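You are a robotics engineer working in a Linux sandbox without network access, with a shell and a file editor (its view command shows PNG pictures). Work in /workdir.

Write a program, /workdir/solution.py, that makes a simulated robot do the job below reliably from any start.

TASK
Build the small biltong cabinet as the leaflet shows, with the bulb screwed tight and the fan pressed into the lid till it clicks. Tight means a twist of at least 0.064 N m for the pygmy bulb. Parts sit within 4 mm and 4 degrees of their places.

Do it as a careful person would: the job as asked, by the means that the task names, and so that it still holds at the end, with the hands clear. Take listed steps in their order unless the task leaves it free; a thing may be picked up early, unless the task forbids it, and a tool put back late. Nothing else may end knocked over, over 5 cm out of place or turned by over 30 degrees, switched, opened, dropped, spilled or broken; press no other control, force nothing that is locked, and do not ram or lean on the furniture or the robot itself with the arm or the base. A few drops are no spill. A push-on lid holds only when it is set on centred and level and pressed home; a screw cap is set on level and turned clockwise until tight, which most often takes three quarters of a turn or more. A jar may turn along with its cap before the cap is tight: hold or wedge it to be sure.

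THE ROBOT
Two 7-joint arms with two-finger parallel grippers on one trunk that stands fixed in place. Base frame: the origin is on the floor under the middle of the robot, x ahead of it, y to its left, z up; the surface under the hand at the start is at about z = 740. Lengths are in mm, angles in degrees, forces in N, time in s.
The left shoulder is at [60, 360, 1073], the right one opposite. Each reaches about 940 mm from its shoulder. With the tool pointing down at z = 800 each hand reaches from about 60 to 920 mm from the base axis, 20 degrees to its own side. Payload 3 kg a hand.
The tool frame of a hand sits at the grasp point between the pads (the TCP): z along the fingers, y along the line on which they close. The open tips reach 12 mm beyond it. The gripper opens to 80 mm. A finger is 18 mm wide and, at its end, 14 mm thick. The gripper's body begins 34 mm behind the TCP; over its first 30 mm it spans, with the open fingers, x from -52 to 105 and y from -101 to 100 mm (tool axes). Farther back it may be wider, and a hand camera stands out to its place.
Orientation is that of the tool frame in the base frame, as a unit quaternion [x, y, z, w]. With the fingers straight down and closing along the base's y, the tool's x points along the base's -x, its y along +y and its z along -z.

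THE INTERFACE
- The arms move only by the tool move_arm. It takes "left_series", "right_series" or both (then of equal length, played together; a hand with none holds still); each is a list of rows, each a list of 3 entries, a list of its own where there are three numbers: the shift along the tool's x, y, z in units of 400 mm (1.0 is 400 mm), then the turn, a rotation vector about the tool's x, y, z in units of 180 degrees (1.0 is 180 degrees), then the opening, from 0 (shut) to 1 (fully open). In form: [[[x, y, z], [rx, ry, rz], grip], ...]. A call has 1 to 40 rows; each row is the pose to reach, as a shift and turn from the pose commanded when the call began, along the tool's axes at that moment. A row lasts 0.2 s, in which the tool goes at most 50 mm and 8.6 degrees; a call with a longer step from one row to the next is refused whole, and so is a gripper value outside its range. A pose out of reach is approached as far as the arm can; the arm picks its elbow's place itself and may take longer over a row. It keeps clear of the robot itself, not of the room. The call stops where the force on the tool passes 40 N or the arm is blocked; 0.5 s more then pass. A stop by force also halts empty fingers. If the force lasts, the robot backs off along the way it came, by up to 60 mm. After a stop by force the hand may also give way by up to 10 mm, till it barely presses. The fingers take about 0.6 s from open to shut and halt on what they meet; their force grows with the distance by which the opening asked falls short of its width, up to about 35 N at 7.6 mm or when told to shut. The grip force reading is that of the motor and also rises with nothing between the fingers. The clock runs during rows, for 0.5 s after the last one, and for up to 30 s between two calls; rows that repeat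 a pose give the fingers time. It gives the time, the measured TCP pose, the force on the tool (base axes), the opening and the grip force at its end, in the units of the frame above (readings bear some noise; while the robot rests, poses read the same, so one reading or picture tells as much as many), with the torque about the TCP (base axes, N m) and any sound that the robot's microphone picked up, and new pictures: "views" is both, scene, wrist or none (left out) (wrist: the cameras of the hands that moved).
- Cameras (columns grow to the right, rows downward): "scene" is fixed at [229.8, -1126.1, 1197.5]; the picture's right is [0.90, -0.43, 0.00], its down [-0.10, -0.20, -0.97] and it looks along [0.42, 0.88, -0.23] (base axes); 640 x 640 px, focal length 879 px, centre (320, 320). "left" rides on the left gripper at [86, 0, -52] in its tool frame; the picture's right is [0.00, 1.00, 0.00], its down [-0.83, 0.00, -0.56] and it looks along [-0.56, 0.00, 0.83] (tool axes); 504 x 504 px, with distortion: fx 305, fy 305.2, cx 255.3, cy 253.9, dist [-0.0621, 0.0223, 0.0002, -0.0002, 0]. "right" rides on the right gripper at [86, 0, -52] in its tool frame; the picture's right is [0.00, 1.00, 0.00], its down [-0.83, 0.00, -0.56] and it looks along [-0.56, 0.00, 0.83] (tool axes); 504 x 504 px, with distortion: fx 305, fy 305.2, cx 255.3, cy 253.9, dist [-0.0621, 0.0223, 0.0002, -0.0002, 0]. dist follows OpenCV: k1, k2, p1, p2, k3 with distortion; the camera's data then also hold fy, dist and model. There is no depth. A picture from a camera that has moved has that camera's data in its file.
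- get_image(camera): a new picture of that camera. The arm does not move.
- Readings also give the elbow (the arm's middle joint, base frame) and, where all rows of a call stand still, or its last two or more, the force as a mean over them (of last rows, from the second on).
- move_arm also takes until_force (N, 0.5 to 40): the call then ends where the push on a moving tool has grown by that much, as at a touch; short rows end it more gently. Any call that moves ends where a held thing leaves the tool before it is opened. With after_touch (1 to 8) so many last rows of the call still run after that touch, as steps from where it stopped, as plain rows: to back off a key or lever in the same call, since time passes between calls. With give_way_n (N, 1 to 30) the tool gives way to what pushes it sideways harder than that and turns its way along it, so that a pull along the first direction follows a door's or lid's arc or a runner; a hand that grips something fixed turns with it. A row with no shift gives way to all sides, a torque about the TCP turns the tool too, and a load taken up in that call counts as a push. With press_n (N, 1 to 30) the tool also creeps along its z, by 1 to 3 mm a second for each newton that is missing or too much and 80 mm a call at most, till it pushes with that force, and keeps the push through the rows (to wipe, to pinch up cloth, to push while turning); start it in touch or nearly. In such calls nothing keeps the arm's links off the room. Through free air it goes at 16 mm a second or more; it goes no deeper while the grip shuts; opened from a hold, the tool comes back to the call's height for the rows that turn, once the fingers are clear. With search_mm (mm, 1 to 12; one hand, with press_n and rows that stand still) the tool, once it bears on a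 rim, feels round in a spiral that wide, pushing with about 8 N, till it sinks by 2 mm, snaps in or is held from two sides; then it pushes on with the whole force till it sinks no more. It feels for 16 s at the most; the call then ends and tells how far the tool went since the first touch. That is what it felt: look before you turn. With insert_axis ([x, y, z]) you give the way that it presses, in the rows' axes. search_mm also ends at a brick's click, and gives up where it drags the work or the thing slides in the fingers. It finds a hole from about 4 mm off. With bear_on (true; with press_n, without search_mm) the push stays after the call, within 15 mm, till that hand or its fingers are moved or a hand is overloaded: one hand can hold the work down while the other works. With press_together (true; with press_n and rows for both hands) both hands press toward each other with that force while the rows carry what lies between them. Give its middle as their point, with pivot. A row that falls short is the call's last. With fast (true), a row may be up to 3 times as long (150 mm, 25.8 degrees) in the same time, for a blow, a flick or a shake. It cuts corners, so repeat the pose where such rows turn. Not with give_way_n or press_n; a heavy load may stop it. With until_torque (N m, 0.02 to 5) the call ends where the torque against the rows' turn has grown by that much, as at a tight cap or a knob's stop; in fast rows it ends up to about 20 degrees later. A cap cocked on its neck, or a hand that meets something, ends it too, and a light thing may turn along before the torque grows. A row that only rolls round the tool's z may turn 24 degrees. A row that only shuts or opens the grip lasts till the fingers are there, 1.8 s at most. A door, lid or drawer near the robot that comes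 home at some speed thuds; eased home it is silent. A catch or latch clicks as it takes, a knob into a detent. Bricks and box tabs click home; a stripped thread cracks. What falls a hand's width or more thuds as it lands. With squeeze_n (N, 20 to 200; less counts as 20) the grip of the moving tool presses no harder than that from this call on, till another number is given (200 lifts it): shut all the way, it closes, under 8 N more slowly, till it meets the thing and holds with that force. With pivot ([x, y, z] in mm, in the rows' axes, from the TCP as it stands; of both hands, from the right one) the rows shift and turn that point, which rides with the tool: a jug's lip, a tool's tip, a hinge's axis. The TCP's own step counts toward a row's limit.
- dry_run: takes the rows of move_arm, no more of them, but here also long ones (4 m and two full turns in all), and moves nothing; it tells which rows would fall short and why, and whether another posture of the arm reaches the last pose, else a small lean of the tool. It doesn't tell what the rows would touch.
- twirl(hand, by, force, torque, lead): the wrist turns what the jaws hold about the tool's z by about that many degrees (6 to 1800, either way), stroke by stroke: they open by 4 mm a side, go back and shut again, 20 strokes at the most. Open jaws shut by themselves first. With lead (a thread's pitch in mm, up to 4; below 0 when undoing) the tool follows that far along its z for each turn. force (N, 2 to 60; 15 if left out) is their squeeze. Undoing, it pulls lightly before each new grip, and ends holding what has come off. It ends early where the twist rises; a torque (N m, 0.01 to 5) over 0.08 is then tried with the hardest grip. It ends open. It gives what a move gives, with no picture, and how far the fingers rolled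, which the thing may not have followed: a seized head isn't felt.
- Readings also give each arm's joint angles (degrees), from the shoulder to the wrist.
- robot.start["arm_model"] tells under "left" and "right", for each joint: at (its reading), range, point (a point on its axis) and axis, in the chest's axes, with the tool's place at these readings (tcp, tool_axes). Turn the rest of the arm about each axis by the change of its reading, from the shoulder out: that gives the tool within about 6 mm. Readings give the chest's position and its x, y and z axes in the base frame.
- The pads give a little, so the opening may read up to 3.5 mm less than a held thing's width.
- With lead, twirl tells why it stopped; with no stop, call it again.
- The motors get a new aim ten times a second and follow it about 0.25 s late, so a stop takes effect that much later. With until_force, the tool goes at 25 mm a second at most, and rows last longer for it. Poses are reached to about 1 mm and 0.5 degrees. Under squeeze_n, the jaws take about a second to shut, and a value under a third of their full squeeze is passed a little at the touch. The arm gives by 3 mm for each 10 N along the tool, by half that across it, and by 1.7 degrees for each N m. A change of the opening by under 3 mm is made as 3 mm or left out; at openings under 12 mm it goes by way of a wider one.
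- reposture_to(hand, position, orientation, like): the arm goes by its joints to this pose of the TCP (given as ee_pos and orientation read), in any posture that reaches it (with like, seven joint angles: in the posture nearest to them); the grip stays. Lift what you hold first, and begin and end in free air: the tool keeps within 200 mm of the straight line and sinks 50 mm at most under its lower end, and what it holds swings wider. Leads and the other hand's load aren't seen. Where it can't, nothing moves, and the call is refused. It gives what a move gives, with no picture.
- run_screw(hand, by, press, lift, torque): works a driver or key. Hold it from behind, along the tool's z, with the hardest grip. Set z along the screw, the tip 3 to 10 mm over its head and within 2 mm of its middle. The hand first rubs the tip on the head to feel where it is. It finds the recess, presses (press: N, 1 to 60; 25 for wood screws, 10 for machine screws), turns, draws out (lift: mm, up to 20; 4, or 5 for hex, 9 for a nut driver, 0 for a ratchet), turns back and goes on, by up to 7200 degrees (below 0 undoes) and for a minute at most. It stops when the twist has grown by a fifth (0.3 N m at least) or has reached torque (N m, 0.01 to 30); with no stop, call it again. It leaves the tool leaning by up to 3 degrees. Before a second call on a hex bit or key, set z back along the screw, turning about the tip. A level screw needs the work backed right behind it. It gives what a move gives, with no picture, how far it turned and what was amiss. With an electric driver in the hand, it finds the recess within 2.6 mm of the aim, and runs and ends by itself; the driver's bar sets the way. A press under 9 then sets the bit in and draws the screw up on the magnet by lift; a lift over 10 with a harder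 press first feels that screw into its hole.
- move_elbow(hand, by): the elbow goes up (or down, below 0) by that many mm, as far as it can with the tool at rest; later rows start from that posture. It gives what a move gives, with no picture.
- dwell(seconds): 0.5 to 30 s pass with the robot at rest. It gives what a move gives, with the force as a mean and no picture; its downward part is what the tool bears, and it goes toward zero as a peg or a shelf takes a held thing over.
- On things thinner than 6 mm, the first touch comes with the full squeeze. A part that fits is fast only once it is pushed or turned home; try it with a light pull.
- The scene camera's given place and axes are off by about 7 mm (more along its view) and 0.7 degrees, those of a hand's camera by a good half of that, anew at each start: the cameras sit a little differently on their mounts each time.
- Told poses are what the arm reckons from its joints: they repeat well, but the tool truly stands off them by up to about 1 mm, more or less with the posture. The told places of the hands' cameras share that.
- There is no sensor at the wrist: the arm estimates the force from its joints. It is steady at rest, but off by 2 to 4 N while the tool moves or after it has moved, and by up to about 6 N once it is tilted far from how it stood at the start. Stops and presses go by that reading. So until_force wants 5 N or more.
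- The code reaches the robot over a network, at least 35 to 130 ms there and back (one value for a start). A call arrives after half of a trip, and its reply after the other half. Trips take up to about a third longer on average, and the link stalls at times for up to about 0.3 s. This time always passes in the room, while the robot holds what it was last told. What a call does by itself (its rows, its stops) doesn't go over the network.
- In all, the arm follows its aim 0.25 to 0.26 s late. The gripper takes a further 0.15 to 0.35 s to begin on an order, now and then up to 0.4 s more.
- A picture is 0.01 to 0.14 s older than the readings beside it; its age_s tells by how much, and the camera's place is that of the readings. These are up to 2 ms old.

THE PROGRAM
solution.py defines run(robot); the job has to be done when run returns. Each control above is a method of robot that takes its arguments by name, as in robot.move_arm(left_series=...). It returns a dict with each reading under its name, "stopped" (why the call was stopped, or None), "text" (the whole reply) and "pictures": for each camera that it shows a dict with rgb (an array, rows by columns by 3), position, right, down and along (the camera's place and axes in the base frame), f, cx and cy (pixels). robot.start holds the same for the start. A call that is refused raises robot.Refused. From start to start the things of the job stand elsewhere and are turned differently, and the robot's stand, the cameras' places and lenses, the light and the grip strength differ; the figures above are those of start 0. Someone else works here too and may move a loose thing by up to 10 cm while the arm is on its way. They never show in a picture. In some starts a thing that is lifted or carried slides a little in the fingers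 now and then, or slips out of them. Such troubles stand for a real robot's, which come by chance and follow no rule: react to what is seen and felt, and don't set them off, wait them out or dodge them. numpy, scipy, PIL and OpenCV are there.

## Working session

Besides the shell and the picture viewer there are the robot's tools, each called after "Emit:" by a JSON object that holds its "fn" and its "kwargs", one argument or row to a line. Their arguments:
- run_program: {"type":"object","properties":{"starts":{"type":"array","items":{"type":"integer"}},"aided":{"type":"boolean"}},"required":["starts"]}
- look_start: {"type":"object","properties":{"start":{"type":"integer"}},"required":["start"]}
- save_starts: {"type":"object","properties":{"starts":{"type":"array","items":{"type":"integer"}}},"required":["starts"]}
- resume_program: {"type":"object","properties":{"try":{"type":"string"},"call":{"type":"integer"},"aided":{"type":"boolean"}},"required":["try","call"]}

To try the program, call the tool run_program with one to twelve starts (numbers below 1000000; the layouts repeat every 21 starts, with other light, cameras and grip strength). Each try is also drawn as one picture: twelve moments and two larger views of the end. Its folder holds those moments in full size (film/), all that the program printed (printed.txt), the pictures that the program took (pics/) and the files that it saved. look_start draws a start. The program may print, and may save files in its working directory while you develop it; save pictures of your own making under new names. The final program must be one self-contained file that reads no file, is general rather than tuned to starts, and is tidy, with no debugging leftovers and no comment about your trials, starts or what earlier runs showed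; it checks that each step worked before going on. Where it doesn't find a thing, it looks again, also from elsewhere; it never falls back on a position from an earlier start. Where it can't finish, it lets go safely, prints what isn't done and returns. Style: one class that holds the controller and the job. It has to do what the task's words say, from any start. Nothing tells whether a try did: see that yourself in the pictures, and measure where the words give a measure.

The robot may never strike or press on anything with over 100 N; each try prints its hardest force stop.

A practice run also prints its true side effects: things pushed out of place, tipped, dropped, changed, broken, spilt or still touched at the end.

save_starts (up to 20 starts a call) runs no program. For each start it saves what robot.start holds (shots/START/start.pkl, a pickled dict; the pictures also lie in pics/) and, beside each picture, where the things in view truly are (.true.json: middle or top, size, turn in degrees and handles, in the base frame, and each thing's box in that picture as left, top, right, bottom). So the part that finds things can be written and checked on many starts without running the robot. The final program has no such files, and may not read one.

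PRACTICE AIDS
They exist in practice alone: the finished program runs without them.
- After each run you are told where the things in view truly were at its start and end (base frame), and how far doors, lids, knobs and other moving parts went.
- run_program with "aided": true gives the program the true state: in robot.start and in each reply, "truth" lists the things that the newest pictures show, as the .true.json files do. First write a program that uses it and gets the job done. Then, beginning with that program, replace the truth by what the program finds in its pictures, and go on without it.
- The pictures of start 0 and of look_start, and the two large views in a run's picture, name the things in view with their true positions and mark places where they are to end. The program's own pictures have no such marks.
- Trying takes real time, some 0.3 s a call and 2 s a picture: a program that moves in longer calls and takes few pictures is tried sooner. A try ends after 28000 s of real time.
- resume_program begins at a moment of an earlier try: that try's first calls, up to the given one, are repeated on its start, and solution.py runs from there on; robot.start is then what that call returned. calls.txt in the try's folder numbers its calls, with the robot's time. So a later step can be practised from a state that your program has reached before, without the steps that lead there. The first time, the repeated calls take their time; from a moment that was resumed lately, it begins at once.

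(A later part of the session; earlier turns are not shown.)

```bash
cd /workdir; cat src/5_job.py
```

```text
    # ------------------------------------------------------------------ finding the parts

    def missing(self, part):
        """How many of a kind are neither built in nor known to lie somewhere."""
        needed = sum(name == part.name for name, _, _ in STEPS) or 1
        return needed - sum(other is part for other, _ in self.loose + self.built)

    def scan(self, views, parts):
        """Note the missing parts that the pictures show where nothing else is known to be, the surest first."""
        hits = [(quality - part.sure, view, part, pose) for view in views for part in parts if self.missing(part)
                for pose, quality in self.search(view, part, TABLE + part.rest, self.missing(part))]
        for margin, view, part, pose in sorted(hits, key=lambda hit: -hit[0]):
            if margin > -0.15 and self.missing(part) and self.is_vacant(part, pose):
                pose, quality = self.fit_resting(view, part, pose, 12, 2)
                if quality * self.prominence(view, part, pose) > part.sure and self.is_vacant(part, pose):
                    self.loose.append((part, pose))

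    def is_vacant(self, part, pose):
        bulk = self.apply(pose, part.bulk)
        return all(np.mean(self.outside(at @ other.box, bulk) < 6) < 0.1 for other, at in self.things())

    def survey(self, parts):
        """Sweep over the table, from other sides each time, till none of these parts is missing."""
        for sweep in SWEEPS:
            if any(self.missing(part) for part in parts):
                views = []
                for hand, position, heading, pitch in sweep:
                    self.travel(hand, self.frame(position) @ self.attitude(heading, pitch))
                    views.append(self.look(hand))
                self.scan(views, parts)

    def landmark(self):
        """What shows best of the cabinet as far as it is built, and its place in it."""
        places = {part.name: place for part, place in self.built}
        if "lid" in places:
            return self.parts["lid"], places["lid"]
        return self.parts["base" if self.missing_in_cabinet("post") else "frame"], np.eye(4)

    def missing_in_cabinet(self, name):
        return sum(step[0] == name for step in STEPS) - sum(part.name == name for part, _ in self.built)

    def see_cabinet(self, view):
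        """Measure anew where the cabinet stands. Tells whether the picture shows it about where it was."""
        part, place = self.landmark()
        pose, quality = self.fit_resting(view, part, self.cabinet @ place, 7, 3)
        if quality > 0.8 * part.sure:
            self.cabinet = pose @ inv(place)
        return quality > 0.8 * part.sure

    def find_cabinet(self, hand):
        """Look at the cabinet from above, from several sides if need be, and search for it if it was moved."""
        part, place = self.landmark()
        for turn in (0, 50, -50):
            attitude = self.attitude(self.bearing(hand, self.cabinet) + turn)
            self.travel(hand, self.aimed(hand, self.apply(self.cabinet @ place, (0, 0, part.top)), 250, attitude))
            view = self.look(hand)
            if self.see_cabinet(view):
                return
            built, self.built = self.built, []
            hits = self.search(view, part, (self.cabinet @ place)[2, 3])
            self.built = built
            for pose, quality in hits[:1]:
                if quality > part.sure:
                    self.cabinet = self.nearest_turn(part, pose, self.cabinet @ place) @ inv(place)
                    return
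        raise RuntimeError("the cabinet is not to be seen")

    def nearest_turn(self, part, pose, wanted):
        """Of the poses that look the same, the one that is turned most like the wanted one."""
        turn = self.yaw_of(inv(pose) @ wanted)
        return pose @ self.frame(turn=(0, 0, turn - self.wrapped(turn, part.symmetry or 1e-3)))

    def calibrate(self, hand):
        """Find how a camera truly sits on its mount, from views of the base and of the hand's own pads."""
        base, views = self.parts["base"], []
        self.opening[hand] = 80
        self.find_cabinet(hand)
        for distance, heading, pitch, roll in CALIBRATION_VIEWS:
            attitude = self.attitude(self.bearing(hand, self.cabinet) + heading, pitch, roll)
            pose = self.in_reach(hand, self.aimed(hand, self.apply(self.cabinet, (0, 0, base.top)), distance, attitude))
            if self.clearance(pose, self.body_boxes(), self.obstacles(self.things())) > 30:
                self.go(hand, pose)
                views.append(self.look(hand))
        spread = np.array([10, 10, 2, 0, 0, 3, 8, 8, 8, 1.5, 1.5, 1.5])
        shape = self.moved(self.cabinet, base.shape)
        sights = [(view, shape, self.screens(view, base, self.cabinet), True) for view in views]
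        x = self.refine(sights, self.cabinet, spread, (8, 5, 3, 2), np.zeros(12))
        sights += [(view, self.moved(view.tool, self.pad_borders(hand)), [], False) for view in views[:4]]
        x = self.refine(sights, self.cabinet, spread, (6, 4, 3, 2, 1.5), x)
        self.cabinet = self.cabinet @ self.frame(x[:3], x[3:6])
        self.mount_error[hand] = self.mount_error[hand] @ self.frame(x[6:9], x[9:])

    # ------------------------------------------------------------------ picking up and letting go

    def choose_grasp(self, part, pose, things):
        """The easiest way to take a part that keeps clear of the other things; None if there is none."""
        offset, height, turn = part.grip
        axis, most = part.lean
        others, own = self.obstacles(things), self.apply(pose, part.bulk)
        ways = []
        for hand in part.hands:
            for heading in range(0, 360, turn):
                pivot = self.frame(turn=(0, 0, heading)) @ self.frame((-offset, 0, height))
                for lean in np.linspace(-most, most, 2 * (most // 3) + 1):
                    pitch, roll = lean * axis, lean * (1 - axis)
                    tool, shut = pivot @ self.attitude(0, pitch, roll), pivot @ self.attitude(0, pitch)
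                    cost = self.strain(hand, pose @ tool, part.heading) + 8 * part.hands.index(hand) + 2 * abs(roll)
                    ways.append(SimpleNamespace(part=part, hand=hand, cost=cost, tool=tool, held=inv(shut),
                                                pivot=inv(shut) @ pivot))
        best = SimpleNamespace(cost=1e3)
        for way in sorted(ways, key=lambda way: way.cost):
            if way.cost < best.cost:
                tool = pose @ way.tool
                gap = min(self.clearance(tool, self.body_boxes(), own) + 4,
                          self.clearance(tool, self.body_boxes(), others) - 5,
                          self.clearance(tool, [self.finger_box(part.jaws[1])], others) + 3)
                way.cost += 2 * max(0, 15 - gap) + 100 * (gap < 4) if gap > 3 else np.inf
                best = min(best, way, key=lambda way: way.cost)
        return best if best.cost < 1e3 else None

    def standoff(self, part):
        """How far from its grasp the hand stands to see a part whole."""
        return max(part.top - part.grip[1], 0) + 55 + 0.5 * norm(part.size[:2])

    def next_loose(self, part):
        """The loose part of a kind to take next, a stray one first and else the nearest, and how to take it."""
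        if not any(other is part for other, _ in self.loose):
            self.survey([part])
        ranks = {k: (abs(pose[2, 3] - TABLE - part.rest) < 5, norm(pose[:3, 3] - SHOULDER[part.hands[0]]))
                 for k, (other, pose) in enumerate(self.loose) if other is part}
        if not ranks:
            raise RuntimeError(f"no {part.name} is to be seen")
        index = min(ranks, key=ranks.get)
        way = self.choose_grasp(part, self.loose[index][1], self.things()[:index] + self.things()[index + 1:])
        if not way:
            raise RuntimeError(f"the {part.name} can't be reached")
        return self.loose.pop(index)[1], way

    def see_loose(self, view, part, pose):
        """A closer measurement of a loose part. From afar, a post's turn can hardly be told."""
        turns = (0, 12, -12, 24, -24, 36, -36) if part.name == "post" else [0]
        fits = [self.fit_resting(view, part, pose @ self.frame(turn=(0, 0, turn)), 15, 7) for turn in turns]
        return max(fits, key=lambda fit: fit[1])

    def fetch(self, part):
        """Pick up a part, looking before the hand goes down and again before it shuts."""
        width, opening, squeeze = part.jaws
        for _ in range(6):
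            expected, way = self.next_loose(part)
            hand, back = way.hand, way.tool @ self.frame((0, 0, -self.standoff(part)))
            self.opening[hand] = opening
            self.travel(hand, expected @ back)
            view = self.look(hand)
            pose, quality = self.see_loose(view, part, expected)
            if quality > 0.8 * part.sure:
                if norm(self.turn_of(inv(expected) @ pose)) > 8:
                    self.loose.append((part, pose))
                    continue
                if self.close_in(way, pose):
                    self.set_jaws(hand, 0, squeeze_n=squeeze)
                    if abs(self.width[hand] - width) < 3:
                        self.load, way.origin = way, pose
                        return self.go(hand, self.raised(self.tool[hand], 40), 15)
                    self.set_jaws(hand, opening)
                self.go(hand, self.in_reach(hand, pose @ back), 20)
                view = self.look(hand)
            self.scan([view], [part])
        raise RuntimeError(f"the {part.name} can't be taken")

    def close_in(self, way, pose):
        """Bring the open fingers round a part. Tells whether they got there and it still stands between them."""
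        hand, part, grasp = way.hand, way.part, pose @ way.tool
        self.go(hand, self.in_reach(hand, grasp @ self.frame((0, 0, -self.standoff(part)))))
        self.move(hand, grasp @ self.frame((0, 0, -max(part.top - part.grip[1], 0) - 22)), 5, until_force=8)
        self.move(hand, grasp, 4, until_force=8)
        if norm(self.tool[hand][:3, 3] - grasp[:3, 3]) > 4:
            return False
        return part.rest > 0 or self.fit_resting(self.look(hand), part, pose, 4, 2)[1] > PLAUSIBLE

    def see_load(self, view):
        """Measure how the load lies in the fingers. The further it seems to have slid, the clearer that must be."""
        load, fits = self.load, []
        for slide, doubt in ((1, 0), (4, 0.07), (9, 0.1)):
            spread = np.array(load.part.play) * (slide ** 0.5, 1, slide, 1, slide, 1)
            pose, quality = self.fit([view], load.part, view.tool @ load.held, spread, view.tool @ load.pivot)
            fits.append((quality - doubt, pose))
        quality, pose = max(fits, key=lambda fit: fit[0])
        if quality > PLAUSIBLE:
            load.held = inv(view.tool) @ pose
        return quality > PLAUSIBLE

    def load_pose(self):
        return self.tool[self.load.hand] @ self.load.held

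    def height_over(self, seat):
        return self.load_pose()[2, 3] - seat[2, 3]

    def sink(self, seat, height, force, step=1.5):
        """Lower the load to a height over its seat. Tells whether it touched something on the way."""
        hand, drop = self.load.hand, self.height_over(seat) - height
        return drop > 0 and self.move(hand, self.raised(self.tool[hand], -drop), step, until_force=force)

    def let_go(self):
        """Open, and rise to where the camera sees the part."""
        hand, part, self.load = self.load.hand, self.load.part, None
        self.set_jaws(hand, part.jaws[1])
        self.go(hand, self.raised(self.tool[hand], 35), 12)
        self.go(hand, self.in_reach(hand, self.raised(self.tool[hand], self.standoff(part) - 35)))

    def put_down(self, place):
        """Stand the load at a place."""
        load = self.load
        place = self.easiest_turn(place)
        self.travel(load.hand, self.raised(place, 40) @ inv(load.held))
        self.see_load(self.look(load.hand))
        self.go(load.hand, self.raised(place, 40) @ inv(load.held), 15)
        for force in (7, 12):
            self.sink(place, 12, force, 4) or self.sink(place, -10, force)
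            if self.height_over(place) < 12:
                self.let_go()
                return place
        raise RuntimeError(f"something is in the way of the {load.part.name}")

    # ------------------------------------------------------------------ fitting a part

    def easiest_turn(self, seat):
        """Of the ways round in which the load fits its seat, the one that suits the arm."""
        load = self.load
        seats = [seat @ self.frame(turn=(0, 0, turn)) for turn in range(0, 360, load.part.symmetry or 10)]
        return min(seats, key=lambda seat: self.strain(load.hand, seat @ inv(load.held), load.part.heading))

    def between_supports(self, view, part, seat):
        """A seat, corrected by where the two posts or panels that take the part's ends truly stand."""
        kind, support = ("end panel", "end panel") if part.name == "rod" else ("post", "post top")
        poses = [pose for other, pose in self.things() if other.name == kind]
        poses = sorted(poses, key=lambda pose: norm(pose[:2, 3] - seat[:2, 3]))[:2]
        shifts = []
        for pose in poses:
            found, quality = self.fit([view], self.parts[support], pose, (2, 2, 0, 0, 0, 0))
            shifts.append((found - pose)[:3, 3] * (quality > 0.8 * self.parts[support].sure))
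        span = poses[1][:3, 3] - poses[0][:3, 3]
        turn = np.degrees(np.cross(span, shifts[1] - shifts[0])[2] / (span @ span))
        return self.frame(np.mean(shifts, axis=0)) @ seat @ self.frame(turn=(0, 0, turn))

    def inspect(self, place):
        """Carry the load to where the camera sees both it and the cabinet; measure both, and tell the seat."""
        load = self.load
        outward, up = load.part.overlook
        for _ in range(3):
            aside = self.frame(outward * self.unit(place[:3, 3] * (1, 1, 0)) + (0, 0, up))
            self.travel(load.hand, self.cabinet @ aside @ place @ inv(load.held))
            view = self.look(load.hand)
            if not self.see_load(view):
                raise RuntimeError(f"the {load.part.name} is askew in the fingers")
            if load.part.name == "lid":
                return self.cabinet @ place
            if self.see_cabinet(view):
                if load.part.name in ("end panel", "clear panel", "rod"):
                    return self.between_supports(view, load.part, self.cabinet @ place)
                return self.cabinet @ place
            self.find_cabinet(load.hand)
        raise RuntimeError("the cabinet is hidden")

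    def line_up(self, seat):
        """Bring the load true over its seat. Each correction ends going down, as the insertion will."""
        hand, part = self.load.hand, self.load.part
        over = self.raised(seat, part.rim + HOVER)
        self.go(hand, self.raised(over, max(0, self.height_over(over))) @ inv(self.load.held))
        self.go(hand, self.raised(over, 3) @ inv(self.load.held), 20)
        ends = np.array([(-1, 0, 0), (1, 0, 0)]) * part.size[0] * (part.symmetry > 0)
        for attempt in range(6):
            pose = self.load_pose()
            turn = self.turn_of(over @ inv(pose))
            if attempt and np.abs(self.apply(over, ends) - self.apply(pose, ends))[:, :2].max() < part.tolerance:
                return
            turn *= np.abs(turn) > (0.35, 0.35, 0.1 if part.symmetry else 5)
            goal = self.frame(over[:3, 3], turn) @ self.frame(-pose[:3, 3]) @ self.tool[hand]
            self.play(hand, [self.raised(goal, height) for height in (6, 10, 7, 4, 2, 0)])

    def engages(self, seat):
        """Lower the load past the rim of its seat. Tells whether it went in."""
        load, part = self.load, self.load.part
        touched = self.sink(seat, part.rim - 6, 7)
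        caught = self.height_over(seat) - part.rim
        if touched and caught > -2.5:  # the touch tells better than the eye how low it hangs in the fingers
            load.held = inv(self.tool[load.hand]) @ self.raised(self.load_pose(), -caught)
        if caught < -2.5 and part.rim > 100:  # a panel that is caught by one corner gives way by turning
            self.see_load(self.look(load.hand))
            ends = self.apply(inv(seat) @ self.load_pose(), [(-part.size[0], 0, 0), (part.size[0], 0, 0)])
            caught = ends[:, 2].max() - part.rim
        return caught < -2.5

    def slides_home(self, seat):
        """Lower an engaged load, with more force where it sticks. Tells whether it came to rest in its seat."""
        part = self.load.part
        for force in (8, 12, 18):
            touched = self.sink(seat, part.stop + 12, force, 4) or self.sink(seat, part.stop - 9, force)
            if self.height_over(seat) < part.stop + 3.5:
                return touched
        return self.height_over(seat) < part.rim / 2

    def set_in(self, place):
        """Set the load into its place, aiming anew and a little aside after each miss. Tells the seat."""
        hand, part = self.load.hand, self.load.part
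        place = inv(self.cabinet) @ self.easiest_turn(self.cabinet @ place)
        for aside in ((0, 0), (0, 0), (1, 0), (-1, 0), (0, 1), (0, -1), (2, 0), (-2, 0), (0, 2), (0, -2)):
            seat = self.inspect(place)
            self.line_up(seat @ self.frame(1.5 * part.tolerance * np.array((*aside, 0))))
            if self.engages(seat) and self.slides_home(seat):
                return seat
            self.go(hand, self.raised(self.tool[hand], part.rim + 15 - self.height_over(seat)), 10)
        raise RuntimeError(f"the {part.name} doesn't go in")

    def screw_tight(self):
        """Turn the bulb in till a twist well over the one asked for no longer moves it."""
        load = self.load
        self.play(load.hand, [self.tool[load.hand]] * 3, press_n=6)
        self.load, tight = None, 0
        for _ in range(6):
            reply = self.call("twirl", hand=load.hand, by=90 if tight else 720, force=15, torque=0.15, lead=2.8)
            tight = tight + 1 if "rose to the torque" in reply["text"] else 0
            if tight == 2:
                break
        self.load = load
        return tight == 2

    def press_till_click(self, seat):
        for force in (14, 22, 30):
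            if not self.clicked():
                self.sink(seat, -14, force)

    def clicked(self):
        return "snap" in self.sounds or "click" in self.sounds

    def press_from_above(self, hand, part, pose, force):
        """Push a part that stands in its place down with the shut fingertips."""
        self.set_jaws(hand, 0)
        above = self.frame(self.apply(pose, (0, 0, part.top + 22))) @ self.attitude(self.split(hand, self.tool[hand])[5])
        self.fly(hand, self.raised(above, 20))
        self.move(hand, self.raised(above, -32), 1.5, until_force=force)
        self.go(hand, self.in_reach(hand, self.raised(above, self.standoff(part) - 30)), 20)
        self.set_jaws(hand, part.jaws[1])

    def examine(self, hand, part, seat):
        """Look at a part that was let go, from more sides if it seems amiss: its pose, and how far off that is."""
        fits = []
        for turn in (0, 60, -60):
            if turn:
                attitude = self.attitude(self.bearing(hand, seat) + turn)
                self.travel(hand, self.aimed(hand, self.apply(seat, (0, 0, part.top)), 250, attitude))
            pose, quality = self.fit([self.look(hand)], part, seat, (3, 3, 10, 1, 1, 3))
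            offset = norm(self.apply(pose, part.bulk) - self.apply(seat, part.bulk), axis=1).mean()
            if quality > max(PLAUSIBLE, 0.6 * part.sure):
                if offset < 4:
                    return pose, offset
                fits.append((quality, pose, offset))
        if not fits:
            raise RuntimeError(f"the {part.name} is not where it was put")
        return max(fits, key=lambda fit: fit[0])[1:]

    def install(self, part, place):
        """One of the leaflet's steps, checked by eye."""
        if part.name == "lid":
            self.find_cabinet(part.hands[0])
        self.fetch(part)
        hand, self.sounds = self.load.hand, ""
        seat = self.set_in(place)
        fast = True
        if part.name == "bulb":
            fast = self.screw_tight()
        if part.name == "fan":
            self.press_till_click(seat)
        self.let_go()
        if part.name == "fan":
            if not self.clicked():
                self.press_from_above(hand, part, seat, 30)
            fast = self.clicked()
        pose, offset = self.examine(hand, part, seat)
        if offset > 4 and part.top > 100:
            self.press_from_above(hand, part, pose, 15)
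            pose, offset = self.examine(hand, part, seat)
        if offset > 4 or not fast:
            self.loose.append((part, pose))
            raise RuntimeError(f"the {part.name} doesn't sit right")
        self.built.append((part, place))

    # ------------------------------------------------------------------ the job

    def clear_site(self, margin):
        """Put the fan aside if it lies within so much of the cabinet's site."""
        fan, site = self.parts["fan"], self.frame((*SITE, TABLE)) @ self.parts["base"].box
        if all(self.outside(site, pose[:3, 3]) < margin for part, pose in self.loose if part is fan):
            self.fetch(fan)
            self.loose.append((fan, self.put_down(self.frame((*SIDING, TABLE)))))

    def place_base(self):
        base = self.parts["base"]
        self.fetch(base)
        self.cabinet = self.nearest_turn(base, self.put_down(self.frame((*SITE, TABLE))), np.eye(4))
        self.built.append((base, np.eye(4)))

    def attempt(self, action, *arguments):
        """Carry out a step; after a setback, start it afresh."""
        for remaining in (4, 3, 2, 1, 0):
            try:
                self.free_hands()
                return action(*arguments)
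            except RuntimeError as setback:
                print(f"Setback: {setback}.")
                if not remaining:
                    raise

    def free_hands(self):
        """Put a load back where it came from."""
        if self.load:
            part, origin = self.load.part, self.load.origin
            self.loose.append((part, self.put_down(origin)))

    def withdraw(self):
        """Leave the hands empty and clear of the work, whatever has gone wrong."""
        for _ in range(3):
            try:
                self.free_hands()
                for hand in SHOULDER:
                    self.park(hand)
                return
            except RuntimeError as setback:
                print(f"Setback: {setback}.")
                if self.load:
                    self.move(self.load.hand, self.raised(self.tool[self.load.hand], -200), 4, until_force=7)
                    self.let_go()

    def build(self):
        try:
            self.survey([part for part in self.parts.values() if part.name in HANDLING])
            self.attempt(self.clear_site, 40)
            self.attempt(self.place_base)
            for hand in SHOULDER:
                self.attempt(self.calibrate, hand)
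            for name, position, turn in STEPS:
                if name == "post" and self.missing_in_cabinet(name) == len(SOCKETS):
                    self.attempt(self.clear_site, 150)  # the hand needs that much room beside the posts
                self.attempt(self.install, self.parts[name], self.frame(position, (0, 0, turn)))
            print("The cabinet is built.")
        except RuntimeError as setback:
            left = (["base"] + [name for name, _, _ in STEPS])[len(self.built):]
            print(f"Stopped, as {setback}. Not done: {', '.join(left)}.")
        self.withdraw()


def run(robot):
    CabinetBuilder(robot).build()
```

```bash
cd /workdir; ls dev runs; cat dev/mk.sh dev/harness.py dev/smoke.py dev/ed.py dev/sum.sh dev/show.py dev/replay.py
```

```text
dev:
__pycache__
cam.py
e1.py
e10.py
e11.py
e12.py
e13.py
e14.py
e15.py
e2.py
e3.py
e4.py
e5.py
e6.py
e7.py
e8.py
e9.py
ed.py
explib.py
fitlib.py
harness.py
mk.sh
mont.py
p1.py
p2.py
refit.py
replay.py
show.py
smoke.py
stats.py
sum.sh
t1.py
t10.py
t11.py
t12.py
t13.py
t14.py
t15.py
t16.py
t17.py
t18.py
t19.py
t2.py
t3.py
t4.py
t5.py
t6.py
t7.py
t8.py
t9.py
vis.py

runs:
002_start0
003_start0
004_start0
005_start0
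006_start0
007_start0
008_start0
009_start0
010_start0
011_start0
012_start0
013_start0
014_start0
015_start0
016_start0
017_start0
018_start0
019_start0
020_start0
021_start0
022_start1
022_start12
022_start7
022_start9
023_start0
023_start1
023_start12
023_start7
024_start10
024_start11
024_start2
024_start3
024_start4
024_start5
024_start6
024_start8
025_start10
025_start11
025_start2
025_start3
025_start4
025_start5
025_start6
025_start8
026_start11
026_start13
026_start14
026_start15
026_start16
026_start17
026_start18
026_start19
026_start2
026_start3
026_start5
026_start6
#!/bin/bash
cd /workdir; cat src/[1-5]_*.py > solution.py
[ "$1" = final ] || cat dev/harness.py >> solution.py
python3 -m py_compile solution.py && wc -l solution.py


# ---------------- dev harness
import pickle, time, traceback, sys, builtins
np.set_printoptions(precision=1, suppress=True, linewidth=220)
NAMES={'cabinet base':'base','pygmy bulb':'bulb','slotted drip shield':'shield','grooved post':'post','notched end panel':'end panel','clear wide panel':'clear panel','hanging rod':'rod','cabinet lid':'lid','blue fan':'fan'}
def log(*a): builtins.print(*a,file=open('log.txt','a'))
def print(*a):
    log(*a)
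    if not str(a[0]).startswith('Setback'): builtins.print(*a)
class Spy:
    def __init__(s, r): s.r=r; s.start=r.start; s.Refused=r.Refused; s.n=0; s.truth=None; s.t=0; s.B=None; s.inhand=None
    def __getattr__(s, k):
        def f(**kw):
            rep=getattr(s.r,k)(**kw); s.n+=1; s.t=rep.get('t',s.t)
            if k=='get_image': s.truth=rep.get('truth')
            else:
                h='left' if 'left_series' in kw or kw.get('hand')=='left' else 'right'
                if rep.get('heard'): log(f'   [{s.n}] t={s.t:.0f} HEARD',rep['heard'])
                if rep['stopped'] and 'as much as was asked' not in rep['stopped'] and 'twist' not in rep['stopped']: log(f'   [{s.n}] t={s.t:.0f} STOP',rep['stopped'][:120],rep[h+'_ee_pos'],rep[h+'_gripper_width'])
                if k=='twirl': log('   twirl',rep.get('fingers rolled'),rep[h+'_ee_pos'],(rep['stopped'] or '')[-30:])
                s.last=rep
            L=s.B and s.B.load
            if L and k!='get_image' and 'left the tool' in str(rep['stopped']):
                s.r.dwell(seconds=1); s.n+=1
                for cam in('scene',L.hand):
                    r2=s.r.get_image(camera=cam); s.n+=1
                    cv2.imwrite(f'drop{s.n}_{cam}.png',r2['pictures'][cam]['rgb'][:,:,::-1])
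                    log('   FELL',L.part.name,'from',L.origin[:3,3],'bottom',s.B.load_pose()[2,3].round(),[(t['centre'],t['tilt']) for t in r2.get('truth',[]) if NAMES.get(t['name'])==L.part.name])
            if L and rep.get('truth') and k!='get_image':
                T=s.B.frame(rep[L.hand+'_ee_pos'],Rotation.from_quat(rep[L.hand+'_orientation']).as_rotvec(degrees=True))
                tr=[t for t in rep['truth'] if NAMES.get(t['name'])==L.part.name]
                if tr:
                    t=min(tr,key=lambda t:norm(s.B.centre(L.part,T@L.held)-t['centre'])); c=s.B.apply(inv(T),t['centre'])
                    if not hasattr(L,'c'): L.c=c
                    if norm(c-L.c)>3: log(f"   [{s.n}] t={s.t:.0f} DRIFT {L.part.name}",c-L.c,'tilt',t['tilt'],'at',t['centre'],'tcp',T[:3,3],'w',rep[L.hand+'_gripper_width']); L.c=c
            return rep
        return f
class Dev(CabinetBuilder):
    nv=0
    def look(s, hand):
        v=super().look(hand); s.nv+=1; v.id=s.nv; v.truth=s.robot.truth
        cv2.imwrite(f'v{v.id:03d}.png', v.rgb.astype(np.uint8)[:,:,::-1])
        pickle.dump(dict({k:x for k,x in vars(v).items() if k not in('rgb','chroma')},grey=s.grey[hand],mount_error=dict(s.mount_error),width=dict(s.width),loose=[(p.name,P) for p,P in s.loose],built=[(p.name,P) for p,P in s.built],cabinet=s.cabinet,load=s.load and dict(vars(s.load),part=s.load.part.name),call=s.robot.n,mounts=s.mounts,greys=s.grey,opening=s.opening),open(f'v{v.id:03d}.pkl','wb'))
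        return v
    def vs(s, view, part, pose):
        n={'post top':'post'}.get(part.name,part.name)
        tr=[t for t in view.truth or [] if NAMES.get(t['name'])==n]
        if not tr: return ''
        zc={'base':28.5,'lid':16,'shield':38.5}.get(n,part.box[2,3]); c=s.apply(pose,(0,0,zc))
        t=min(tr,key=lambda t:norm(c-t['centre']))
        return f"err {c-t['centre']} tilt {t['tilt']}"+(f" dyaw {s.wrapped(s.yaw_of(pose)-t['yaw'],90):.1f}" if part.symmetry else '')
    def fit(s, view, part, pose, spread, pivot=None, maps=None):
        P,q=super().fit(view,part,pose,spread,pivot,maps)
        who=sys._getframe(1).f_code.co_name
        if who=='attune': log('   pads q%.2f'%q,(P-pose)[:3,3]); return P,q
        if who=='fit_resting': who=sys._getframe(2).f_code.co_name
        pv=pose if pivot is None else pivot; d=inv(pv)@P@inv(pose)@pv
        pickle.dump((view.id,who,part.name,pose,spread,pivot,P,q),open('fits.pkl','ab'))
        if who=='see_load': s.qs.append(round(q,2))
        elif who not in('scan','search','<listcomp>','see_loose'): log(f'   v{view.id} {who} {part.name} q{q:.2f} at {P[:3,3]} d {d[:3,3]} {s.turn_of(d)}',s.vs(view,part,P))
        return P,q
    def see_load(s, view):
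        s.qs=[]; L=s.load; h=L.held
        try: return super().see_load(view)
        finally: d=inv(L.pivot)@L.held@inv(h)@L.pivot; log(f'   v{view.id} see_load {L.part.name} q',*s.qs,f'd {d[:3,3]} {s.turn_of(d)}',s.vs(view,L.part,view.tool@L.held))
    def see_loose(s, view, part, pose):
        P,q=super().see_loose(view,part,pose); log(f'   v{view.id} see_loose {part.name} q{q:.2f} at {P[:3,3]} d {(P-pose)[:3,3]} {s.turn_of(inv(pose)@P)}',s.vs(view,part,P)); return P,q
    def scan(s, views, parts):
        n=len(s.loose); super().scan(views,parts); log(f'   v{s.nv} scan:',*[f'{p.name}({P[0,3]:.0f},{P[1,3]:.0f},{P[2,3]:.0f})' for p,P in s.loose[n:]])
    def choose_grasp(s, part, pose, *a):
        w=super().choose_grasp(part,pose,*a)
        if w: st=s.split(w.hand,pose@w.tool); log(f'   grasp {part.name} {w.hand} {st} cost {w.cost:.0f} over {s.overreach(w.hand,pose@w.tool):.0f}')
        else: log('   no grasp',part.name,pose[:3,3])
        return w
    def sink(s, seat, height, force, step=1.5):
        h=super().sink(seat,height,force,step)
        if step<4 or h: log(f'   sink to {height:.1f} F{force}: {s.height_over(seat):.1f}',h,(inv(seat)@s.load_pose())[:2,3],s.robot.last[s.load.hand+'_ft_force'])
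        return h
    def set_jaws(s, hand, opening, **k):
        super().set_jaws(hand,opening,**k); log(f'   [{s.robot.n}] t={s.robot.t:.0f} jaws {opening} -> {s.width[hand]}',s.tool[hand][:3,3])
    def line_up(s, seat):
        n=s.robot.n; super().line_up(seat); d=inv(seat)@s.load_pose(); log(f'   lined up in {s.robot.n-n}',d[:3,3].round(2).tolist(),s.turn_of(d).round(2).tolist())
    def calibrate(s, hand):
        super().calibrate(hand); m=s.mount_error[hand]; log('   mount',hand,m[:3,3].round(2).tolist(),s.turn_of(m).round(2).tolist(),'cab',s.cabinet[:3,3],round(s.yaw_of(s.cabinet),2))
    def attempt(s, action, *a):
        log(f'== [{s.robot.n}] t={s.robot.t:.0f} real={time.time()-T0:.0f}',action.__name__,a and getattr(a[0],'name',a[0]))
        return super().attempt(action,*a)
def run(robot):
    global T0; T0=time.time()
    try:
        R=Spy(robot); R.B=Dev(R); R.B.build()
    except Exception: print(traceback.format_exc()[-600:])
from t1 import *
class Fake:
    class Refused(Exception): pass
    def __init__(s,st):
        s.start=st; s.B=None; s.n=0; s.rows=0; s.worst=-99; s.roll=0
        s.T={h:CabinetBuilder.frame(st[h+'_ee_pos'],Rotation.from_quat(st[h+'_orientation']).as_rotvec(degrees=True)) for h in SHOULDER}; s.w={h:80 for h in SHOULDER}
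        s.M={h:inv(s.T[h])@CabinetBuilder.camera_pose(CabinetBuilder,st['pictures'][h]) for h in SHOULDER}
    def rep(s,**k):
        r=dict(stopped='x' if k.get('until_force') and s.B.load and (s.T[s.B.load.hand]@s.B.load.held)[2,3]<(s.B.seatz-7) else None,text='rose to the torque',heard='snap')
        for h in SHOULDER: r.update({h+'_ee_pos':s.T[h][:3,3].tolist(),h+'_orientation':Rotation.from_matrix(s.T[h][:3,:3]).as_quat().tolist(),h+'_gripper_width':s.w[h]})
        return r
    def move_arm(s,**k):
        h='left' if 'left_series' in k else 'right'; rows=k[h+'_series']; assert 1<=len(rows)<=40; json.dumps(k); s.n+=1; s.rows+=len(rows); T0=s.T[h]
        for d,r,g in rows:
            T=T0@s.B.frame(np.array(d)*400,np.array(r)*180); D=inv(s.T[h])@T
            assert norm(D[:3,3])<=50 and norm(s.B.turn_of(D))<=8.6,(D,h); assert 0<=g<=1
            s.T[h]=T; s.worst=max(s.worst,s.B.overreach(h,T)); s.roll=max(s.roll,abs(s.B.split(h,T)[5]-s.B.bearing(h,T)-ROLL_MIDDLE[h]))
        s.w[h]=g*80 if g>0 else s.B.cur.jaws[0]
        return s.rep(**k)
    def twirl(s,**k): s.w[k['hand']]=41; return s.rep(**k)
    def get_image(s,camera):
        C=s.T[camera]@s.M[camera]; p=dict(s.start['pictures'][camera],position=C[:3,3],right=C[:3,0],down=C[:3,1],along=C[:3,2]); s.pics=getattr(s,'pics',0)+1; return {'pictures':{camera:p}}
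class S(CabinetBuilder):
    def fit(s,view,part,pose,spread,pivot=None,maps=None):
        n=len(s.outline(view,s.moved(pose,part.shape),s.screens(view,part,pose))[0])
        if (V or n<25) and sys._getframe(2).f_code.co_name!="scan": print('   ',sys._getframe(1).f_code.co_name,part.name,n,s.split(view.hand,view.tool))
        return pose,1.
    seatz=0
    def slides_home(s,seat): s.seatz=seat[2,3]+s.load.part.stop; r=super().slides_home(seat); s.seatz=0; return r
    def refine(s,*a): return np.zeros(12)
    def search(s,view,part,rest,count=1):
        return [(s.frame(t['centre'][:2]+[0],(0,0,t['yaw']+OFF.get(part.name,90)))@rest,1.) for t in s.truth if NAMES.get(t['name'])==part.name]
    def fetch(s,part): s.cur=part; super().fetch(part); V and print('fetch',part.name,s.split(s.load.hand,s.tool[s.load.hand]))
    def choose_grasp(s,part,pose,things):
        w=super().choose_grasp(part,pose,things)
        if part.name in('base','shield','lid','fan') or not w: s.log.append(f"{part.name}:"+(f"{w.hand[0]}{s.split(w.hand,pose@w.tool)[5]:.0f}/{norm(s.split(w.hand,pose@w.tool)[3:5]):.0f}/c{w.cost:.0f}" if w else 'NONE'))
        return w
OFF={'rod':0,'end panel':0,'clear panel':0}
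V=sys.argv[1]=='v'
for k in map(int,sys.argv[2:]):
    st=pickle.load(open(f'/workdir/shots/{k}/start.pkl','rb')); R=Fake(st); B=R.B=S(R); B.log=[]
    B.truth=json.load(open(f'/workdir/shots/{k}/pics/000_scene.true.json'))['things']
    t0=time.time(); B.build(); print(k,R.n,R.rows,R.pics,'over %.0f roll %.0f'%(R.worst,R.roll),'%.0fs'%(time.time()-t0),*B.log)
import glob
def sub(a,b):
    hits=[f for f in sorted(glob.glob('/workdir/src/*.py')) if a in open(f).read()]
    assert len(hits)==1,(a,hits); s=open(hits[0]).read(); assert s.count(a)==1,(a,s.count(a)); open(hits[0],'w').write(s.replace(a,b))
def method(name,new):
    """replace a whole method by new text ('' deletes it)"""
    import re
    for f in sorted(glob.glob('/workdir/src/*.py')):
        s=open(f).read(); m=re.search(r'(    @staticmethod\n)?    def %s\(.*?(?=\n\n    [@d#]|\n\n\n|\n*\Z)'%name,s,re.S)
        if m:
            open(f,'w').write(s[:m.start()]+new.strip('\n')+s[m.end():] if new else s[:m.start()]+s[m.end()+2:]); return
    raise KeyError(name)
#!/bin/bash
# usage: sum.sh runnumber
for d in /workdir/runs/$1_start*; do echo "## $(basename $d): $(tail -1 $d/log.txt | cut -c1-110)"; grep -E "Setback|FELL|HEARD|STOP|DRIFT|scan:$" $d/log.txt | grep -v "HEARD snap" | cut -c1-170 | sed 's/  */ /g' | uniq | head -${2:-12}; done
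from replay import *
# usage: show.py cols size run:view[:k] ...   draws the k-th (default last) logged fit of that view
B=base(); ims=[]
for a in sys.argv[3:]:
    run,i,*k=a.split(':'); v=load(B,run,int(i)); F=[f for f in fits(run) if f[0]==int(i)]; f=F[int(k[0]) if k else -1]
    ims.append(drawq(B,v,B.parts[f[2]],f[6],int(sys.argv[2]),f'{a} {f[1]}'))
grid(ims,int(sys.argv[1]))
from t1 import *
def base():
    st=pickle.load(open('/workdir/shots/0/start.pkl','rb')); return CabinetBuilder(fake(st))
def load(B,run,i,state=True):
    d=pickle.load(open(f'/workdir/runs/{run}/v{i:03d}.pkl','rb')); v=NS(**d); v.tint=None
    v.rgb=cv2.imread(f'/workdir/runs/{run}/v{i:03d}.png')[:,:,::-1].astype(np.float32)
    logs=np.log(cv2.GaussianBlur(v.rgb,(0,0),1.0)+4); v.chroma=logs[...,:2]-logs[...,1:]-v.grey
    B.mount_error=d['mount_error']; B.width=d['width']; B.tool[v.hand]=v.tool; v.gripper=B.own_boxes(v.hand)
    if state:
        B.loose=[(B.parts[n],P) for n,P in d['loose']]; B.built=[(B.parts[n],P) for n,P in d['built']]; B.cabinet=d['cabinet']
        B.load=d['load'] and NS(**dict(d['load'],part=B.parts[d['load']['part']]))
    return v
def fits(run):
    f=open(f'/workdir/runs/{run}/fits.pkl','rb'); out=[]
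    while True:
        try: out.append(pickle.load(f))
        except EOFError: return out
def draw(B,v,items,size=504,crop=False,txt=''):
    im=v.rgb.astype(np.uint8).copy(); U=[]
    for part,pose in items:
        P,a,_=B.outline(v,B.shape_at(part,pose),B.screens(v,part,pose)); U.append(B.project(v,P))
    A=np.concatenate(U) if U else np.zeros((0,2)); c=np.array([252,252.]); r=252
    if crop and len(A): c=(A.min(0)+A.max(0))/2; r=min(252,np.ptp(A,axis=0).max()/2+20)
    k=size/(2*r); im=cv2.warpAffine(im,np.array([[k,0,size/2-k*c[0]],[0,k,size/2-k*c[1]]]),(size,size),flags=cv2.INTER_CUBIC)
    for n,u in enumerate(U):
        for p in (u-c)*k+size/2: cv2.circle(im,(int(p[0]*16),int(p[1]*16)),12,[(0,255,0),(255,0,255),(0,255,255)][n%3],-1,cv2.LINE_AA,4)
    cv2.putText(im,txt,(4,14),0,0.45,(255,255,0),1); return im
def grid(ims,cols,out='/tmp/m.png'):
    ims=list(ims)
    while len(ims)%cols: ims.append(np.zeros_like(ims[0]))
    cv2.imwrite(out,np.vstack([np.hstack(ims[i:i+cols]) for i in range(0,len(ims),cols)])[:,:,::-1])
def drawq(B,v,part,pose,size=600,txt=''):
    P,a,_=B.outline(v,B.shape_at(part,pose),B.screens(v,part,pose)); U=B.project(v,P)
    L=B.layers(v,part,1); k=np.rint(np.arctan2(a[:,1],a[:,0])*16/2/np.pi).astype(int)%16
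    q=L[k,np.rint(U[:,1]).astype(int),np.rint(U[:,0]).astype(int)]
    c=(U.min(0)+U.max(0))/2 if len(U) else np.array([252,252.]); r=min(252,np.ptp(U,axis=0).max()/2+20) if len(U) else 252; z=size/(2*r)
    im=cv2.warpAffine(v.rgb.astype(np.uint8),np.array([[z,0,size/2-z*c[0]],[0,z,size/2-z*c[1]]]),(size,size),flags=cv2.INTER_CUBIC)
    for p,s in zip((U-c)*z+size/2,q): cv2.circle(im,(int(p[0]*16),int(p[1]*16)),24,(int(255*(1-s)),int(255*s),0 if s>0.3 else 255),-1,cv2.LINE_AA,4)
    cv2.putText(im,txt+' %.2f'%q.mean(),(4,14),0,0.45,(255,255,0),1); return im
```

View /workdir/start0/pics/000_scene.png

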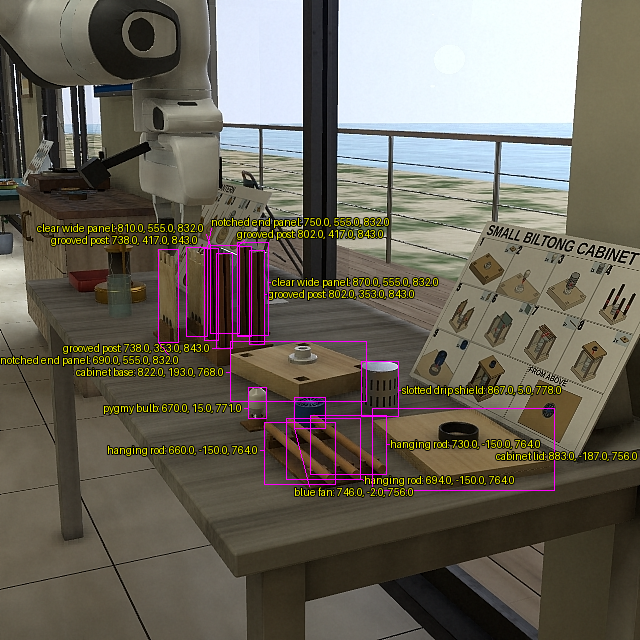

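```bash
cd /workdir; grep -h -B3 -A1 "FELL" runs/02[56]*/log.txt | cut -c1-230 | head -120
```

```text
   [111] t=305 jaws 0 -> 56.4 [866.9  39.  802.7]
   [114] t=309 HEARD thud
   [114] t=309 STOP stopped in row 4 (left hand): the held thing left the tool; the commanded pose is now the measured one [780.6, 78.8, 937.2] 38.4
   FELL shield from [866.9  39.3 740. ] bottom 875.0 [([953.0, -10.0, 780.0], 119)]
   FELL shield from [866.9  39.3 740. ] bottom 875.0 [([953.0, -10.0, 780.0], 119)]
   [117] t=309 DRIFT shield [ 88.5  26.5 216.8] tilt 119 at [953.0, -10.0, 780.0] tcp [780.6  78.8 937.2] w 38.4
--
   v38 see_loose post q0.67 at [738.1 416.7 746. ] d [1.2 0.8 0. ] [ 0.  -0.  -0.4] err [ 0.1 -0.3  0.5] tilt 0 dyaw -0.1
   [167] t=397 jaws 0 -> 19.9 [738.  416.9 918.5]
   [169] t=400 STOP stopped in row 4 (left hand): the held thing left the tool; the commanded pose is now the measured one [738.3, 417.2, 976.9] 0.0
   FELL post from [738.1 416.7 746. ] bottom 786.0 [([738.0, 417.0, 844.0], 0), ([658.0, 74.0, 848.0], 0), ([802.0, 417.0, 843.0], 0), ([802.0, 353.0, 843.0], 0)]
   FELL post from [738.1 416.7 746. ] bottom 786.0 [([738.0, 417.0, 844.0], 0), ([658.0, 74.0, 848.0], 0), ([802.0, 417.0, 843.0], 0), ([802.0, 353.0, 843.0], 0)]
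   [172] t=400 DRIFT post [-0.1 -1.  58.3] tilt 0 at [738.0, 417.0, 844.0] tcp [738.3 417.2 976.9] w 0.0
--
   v77 see_loose rod q0.68 at [ 730.4 -148.3  764. ] d [ 2.2 12.2  0. ] [-0.   0.   0.5] err [0.4 1.7 0. ] tilt 9 dyaw 0.2
   [404] t=869 jaws 0 -> 10.8 [ 730.1 -168.   766.1]
   [406] t=872 STOP stopped in row 5 (right hand): the held thing left the tool; the commanded pose is now the measured one [731.1, -168.4, 922.1] 0.0
   FELL rod from [ 730.4 -148.3  764. ] bottom 803.0 [([628.0, 159.0, 928.0], 9), ([597.0, 158.0, 928.0], 9), ([732.0, -132.0, 764.0], 9)]
   FELL rod from [ 730.4 -148.3  764. ] bottom 803.0 [([628.0, 159.0, 928.0], 9), ([597.0, 158.0, 928.0], 9), ([732.0, -132.0, 764.0], 9)]
   [409] t=872 DRIFT rod [-17.5  -0.3 156.3] tilt 9 at [732.0, -132.0, 764.0] tcp [ 731.1 -168.4  922.1] w 0.0
--
   [443] t=933 jaws 0 -> 52.9 [ 853.9 -156.8  771.4]
   [445] t=937 HEARD thud
   [445] t=937 STOP stopped in row 7 (right hand): the held thing left the tool; the commanded pose is now the measured one [852.8, -156.3, 991.2] 0.0
   FELL lid from [ 853.6 -156.1  740. ] bottom 780.0 [([850.0, -159.0, 756.0], 0)]
   FELL lid from [ 853.6 -156.1  740. ] bottom 780.0 [([850.0, -159.0, 756.0], 0)]
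   [448] t=937 DRIFT lid [-47.1  -0.3 215.1] tilt 0 at [850.0, -159.0, 756.0] tcp [ 852.8 -156.3  991.2] w 0.0
--
   [300] t=671 jaws 0 -> 5.2 [868.3 508.9 893.6]
   [304] t=680 HEARD thud
   [304] t=680 STOP stopped in row 5 (left hand): the held thing left the tool; the commanded pose is now the measured one [708.4, 248.0, 1107.5] 0.0
   FELL clear panel from [870.1 554.3 748. ] bottom 964.0 [([538.0, 159.0, 859.0], 0), ([749.0, 36.0, 766.0], 84)]
   FELL clear panel from [870.1 554.3 748. ] bottom 964.0 [([538.0, 159.0, 859.0], 0), ([749.0, 36.0, 766.0], 84)]
   [307] t=680 DRIFT clear panel [  43.4 -196.4  183.9] tilt 1 at [537.0, 159.0, 859.0] tcp [ 708.4  248.  1107.5] w 0.0
--
   v7 close_in base q0.66 at [793.7 180.7 739.8] d [ 0.1 -0.2 -0.2] [ 0. -0.  0.] err [-0.3  0.7  0.3] tilt 0 dyaw -0.3
   [26] t=75 jaws 0 -> 27.4 [793.7 180.2 797.2]
   [28] t=78 STOP stopped in row 5 (left hand): the held thing left the tool; the commanded pose is now the measured one [673.1, 168.5, 837.2] 0.0
   FELL base from [793.5 180.9 740. ] bottom 780.0 [([741.0, 174.0, 768.0], 0)]
   FELL base from [793.5 180.9 740. ] bottom 780.0 [([741.0, 174.0, 768.0], 0)]
   [31] t=78 DRIFT base [-64.5  20.   39.6] tilt 0 at [741.0, 174.0, 768.0] tcp [673.1 168.5 837.2] w 0.0
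--
   [260] t=560 jaws 0 -> 4.0 [690.  539.  892.6]
   [263] t=566 HEARD thud
   [263] t=566 STOP stopped in row 8 (left hand): the held thing left the tool; the commanded pose is now the measured one [640.4, 307.8, 1111.5] 0.0
   FELL end panel from [690.3 554.5 748. ] bottom 967.0 [([551.0, 177.0, 820.0], 90), ([750.0, 555.0, 832.0], 0)]
   FELL end panel from [690.3 554.5 748. ] bottom 967.0 [([551.0, 177.0, 820.0], 90), ([750.0, 555.0, 832.0], 0)]
   [266] t=566 DRIFT end panel [172.2 -23.1 224.3] tilt 89 at [553.0, 177.0, 826.0] tcp [ 640.4  307.8 1111.5] w 0.0
```

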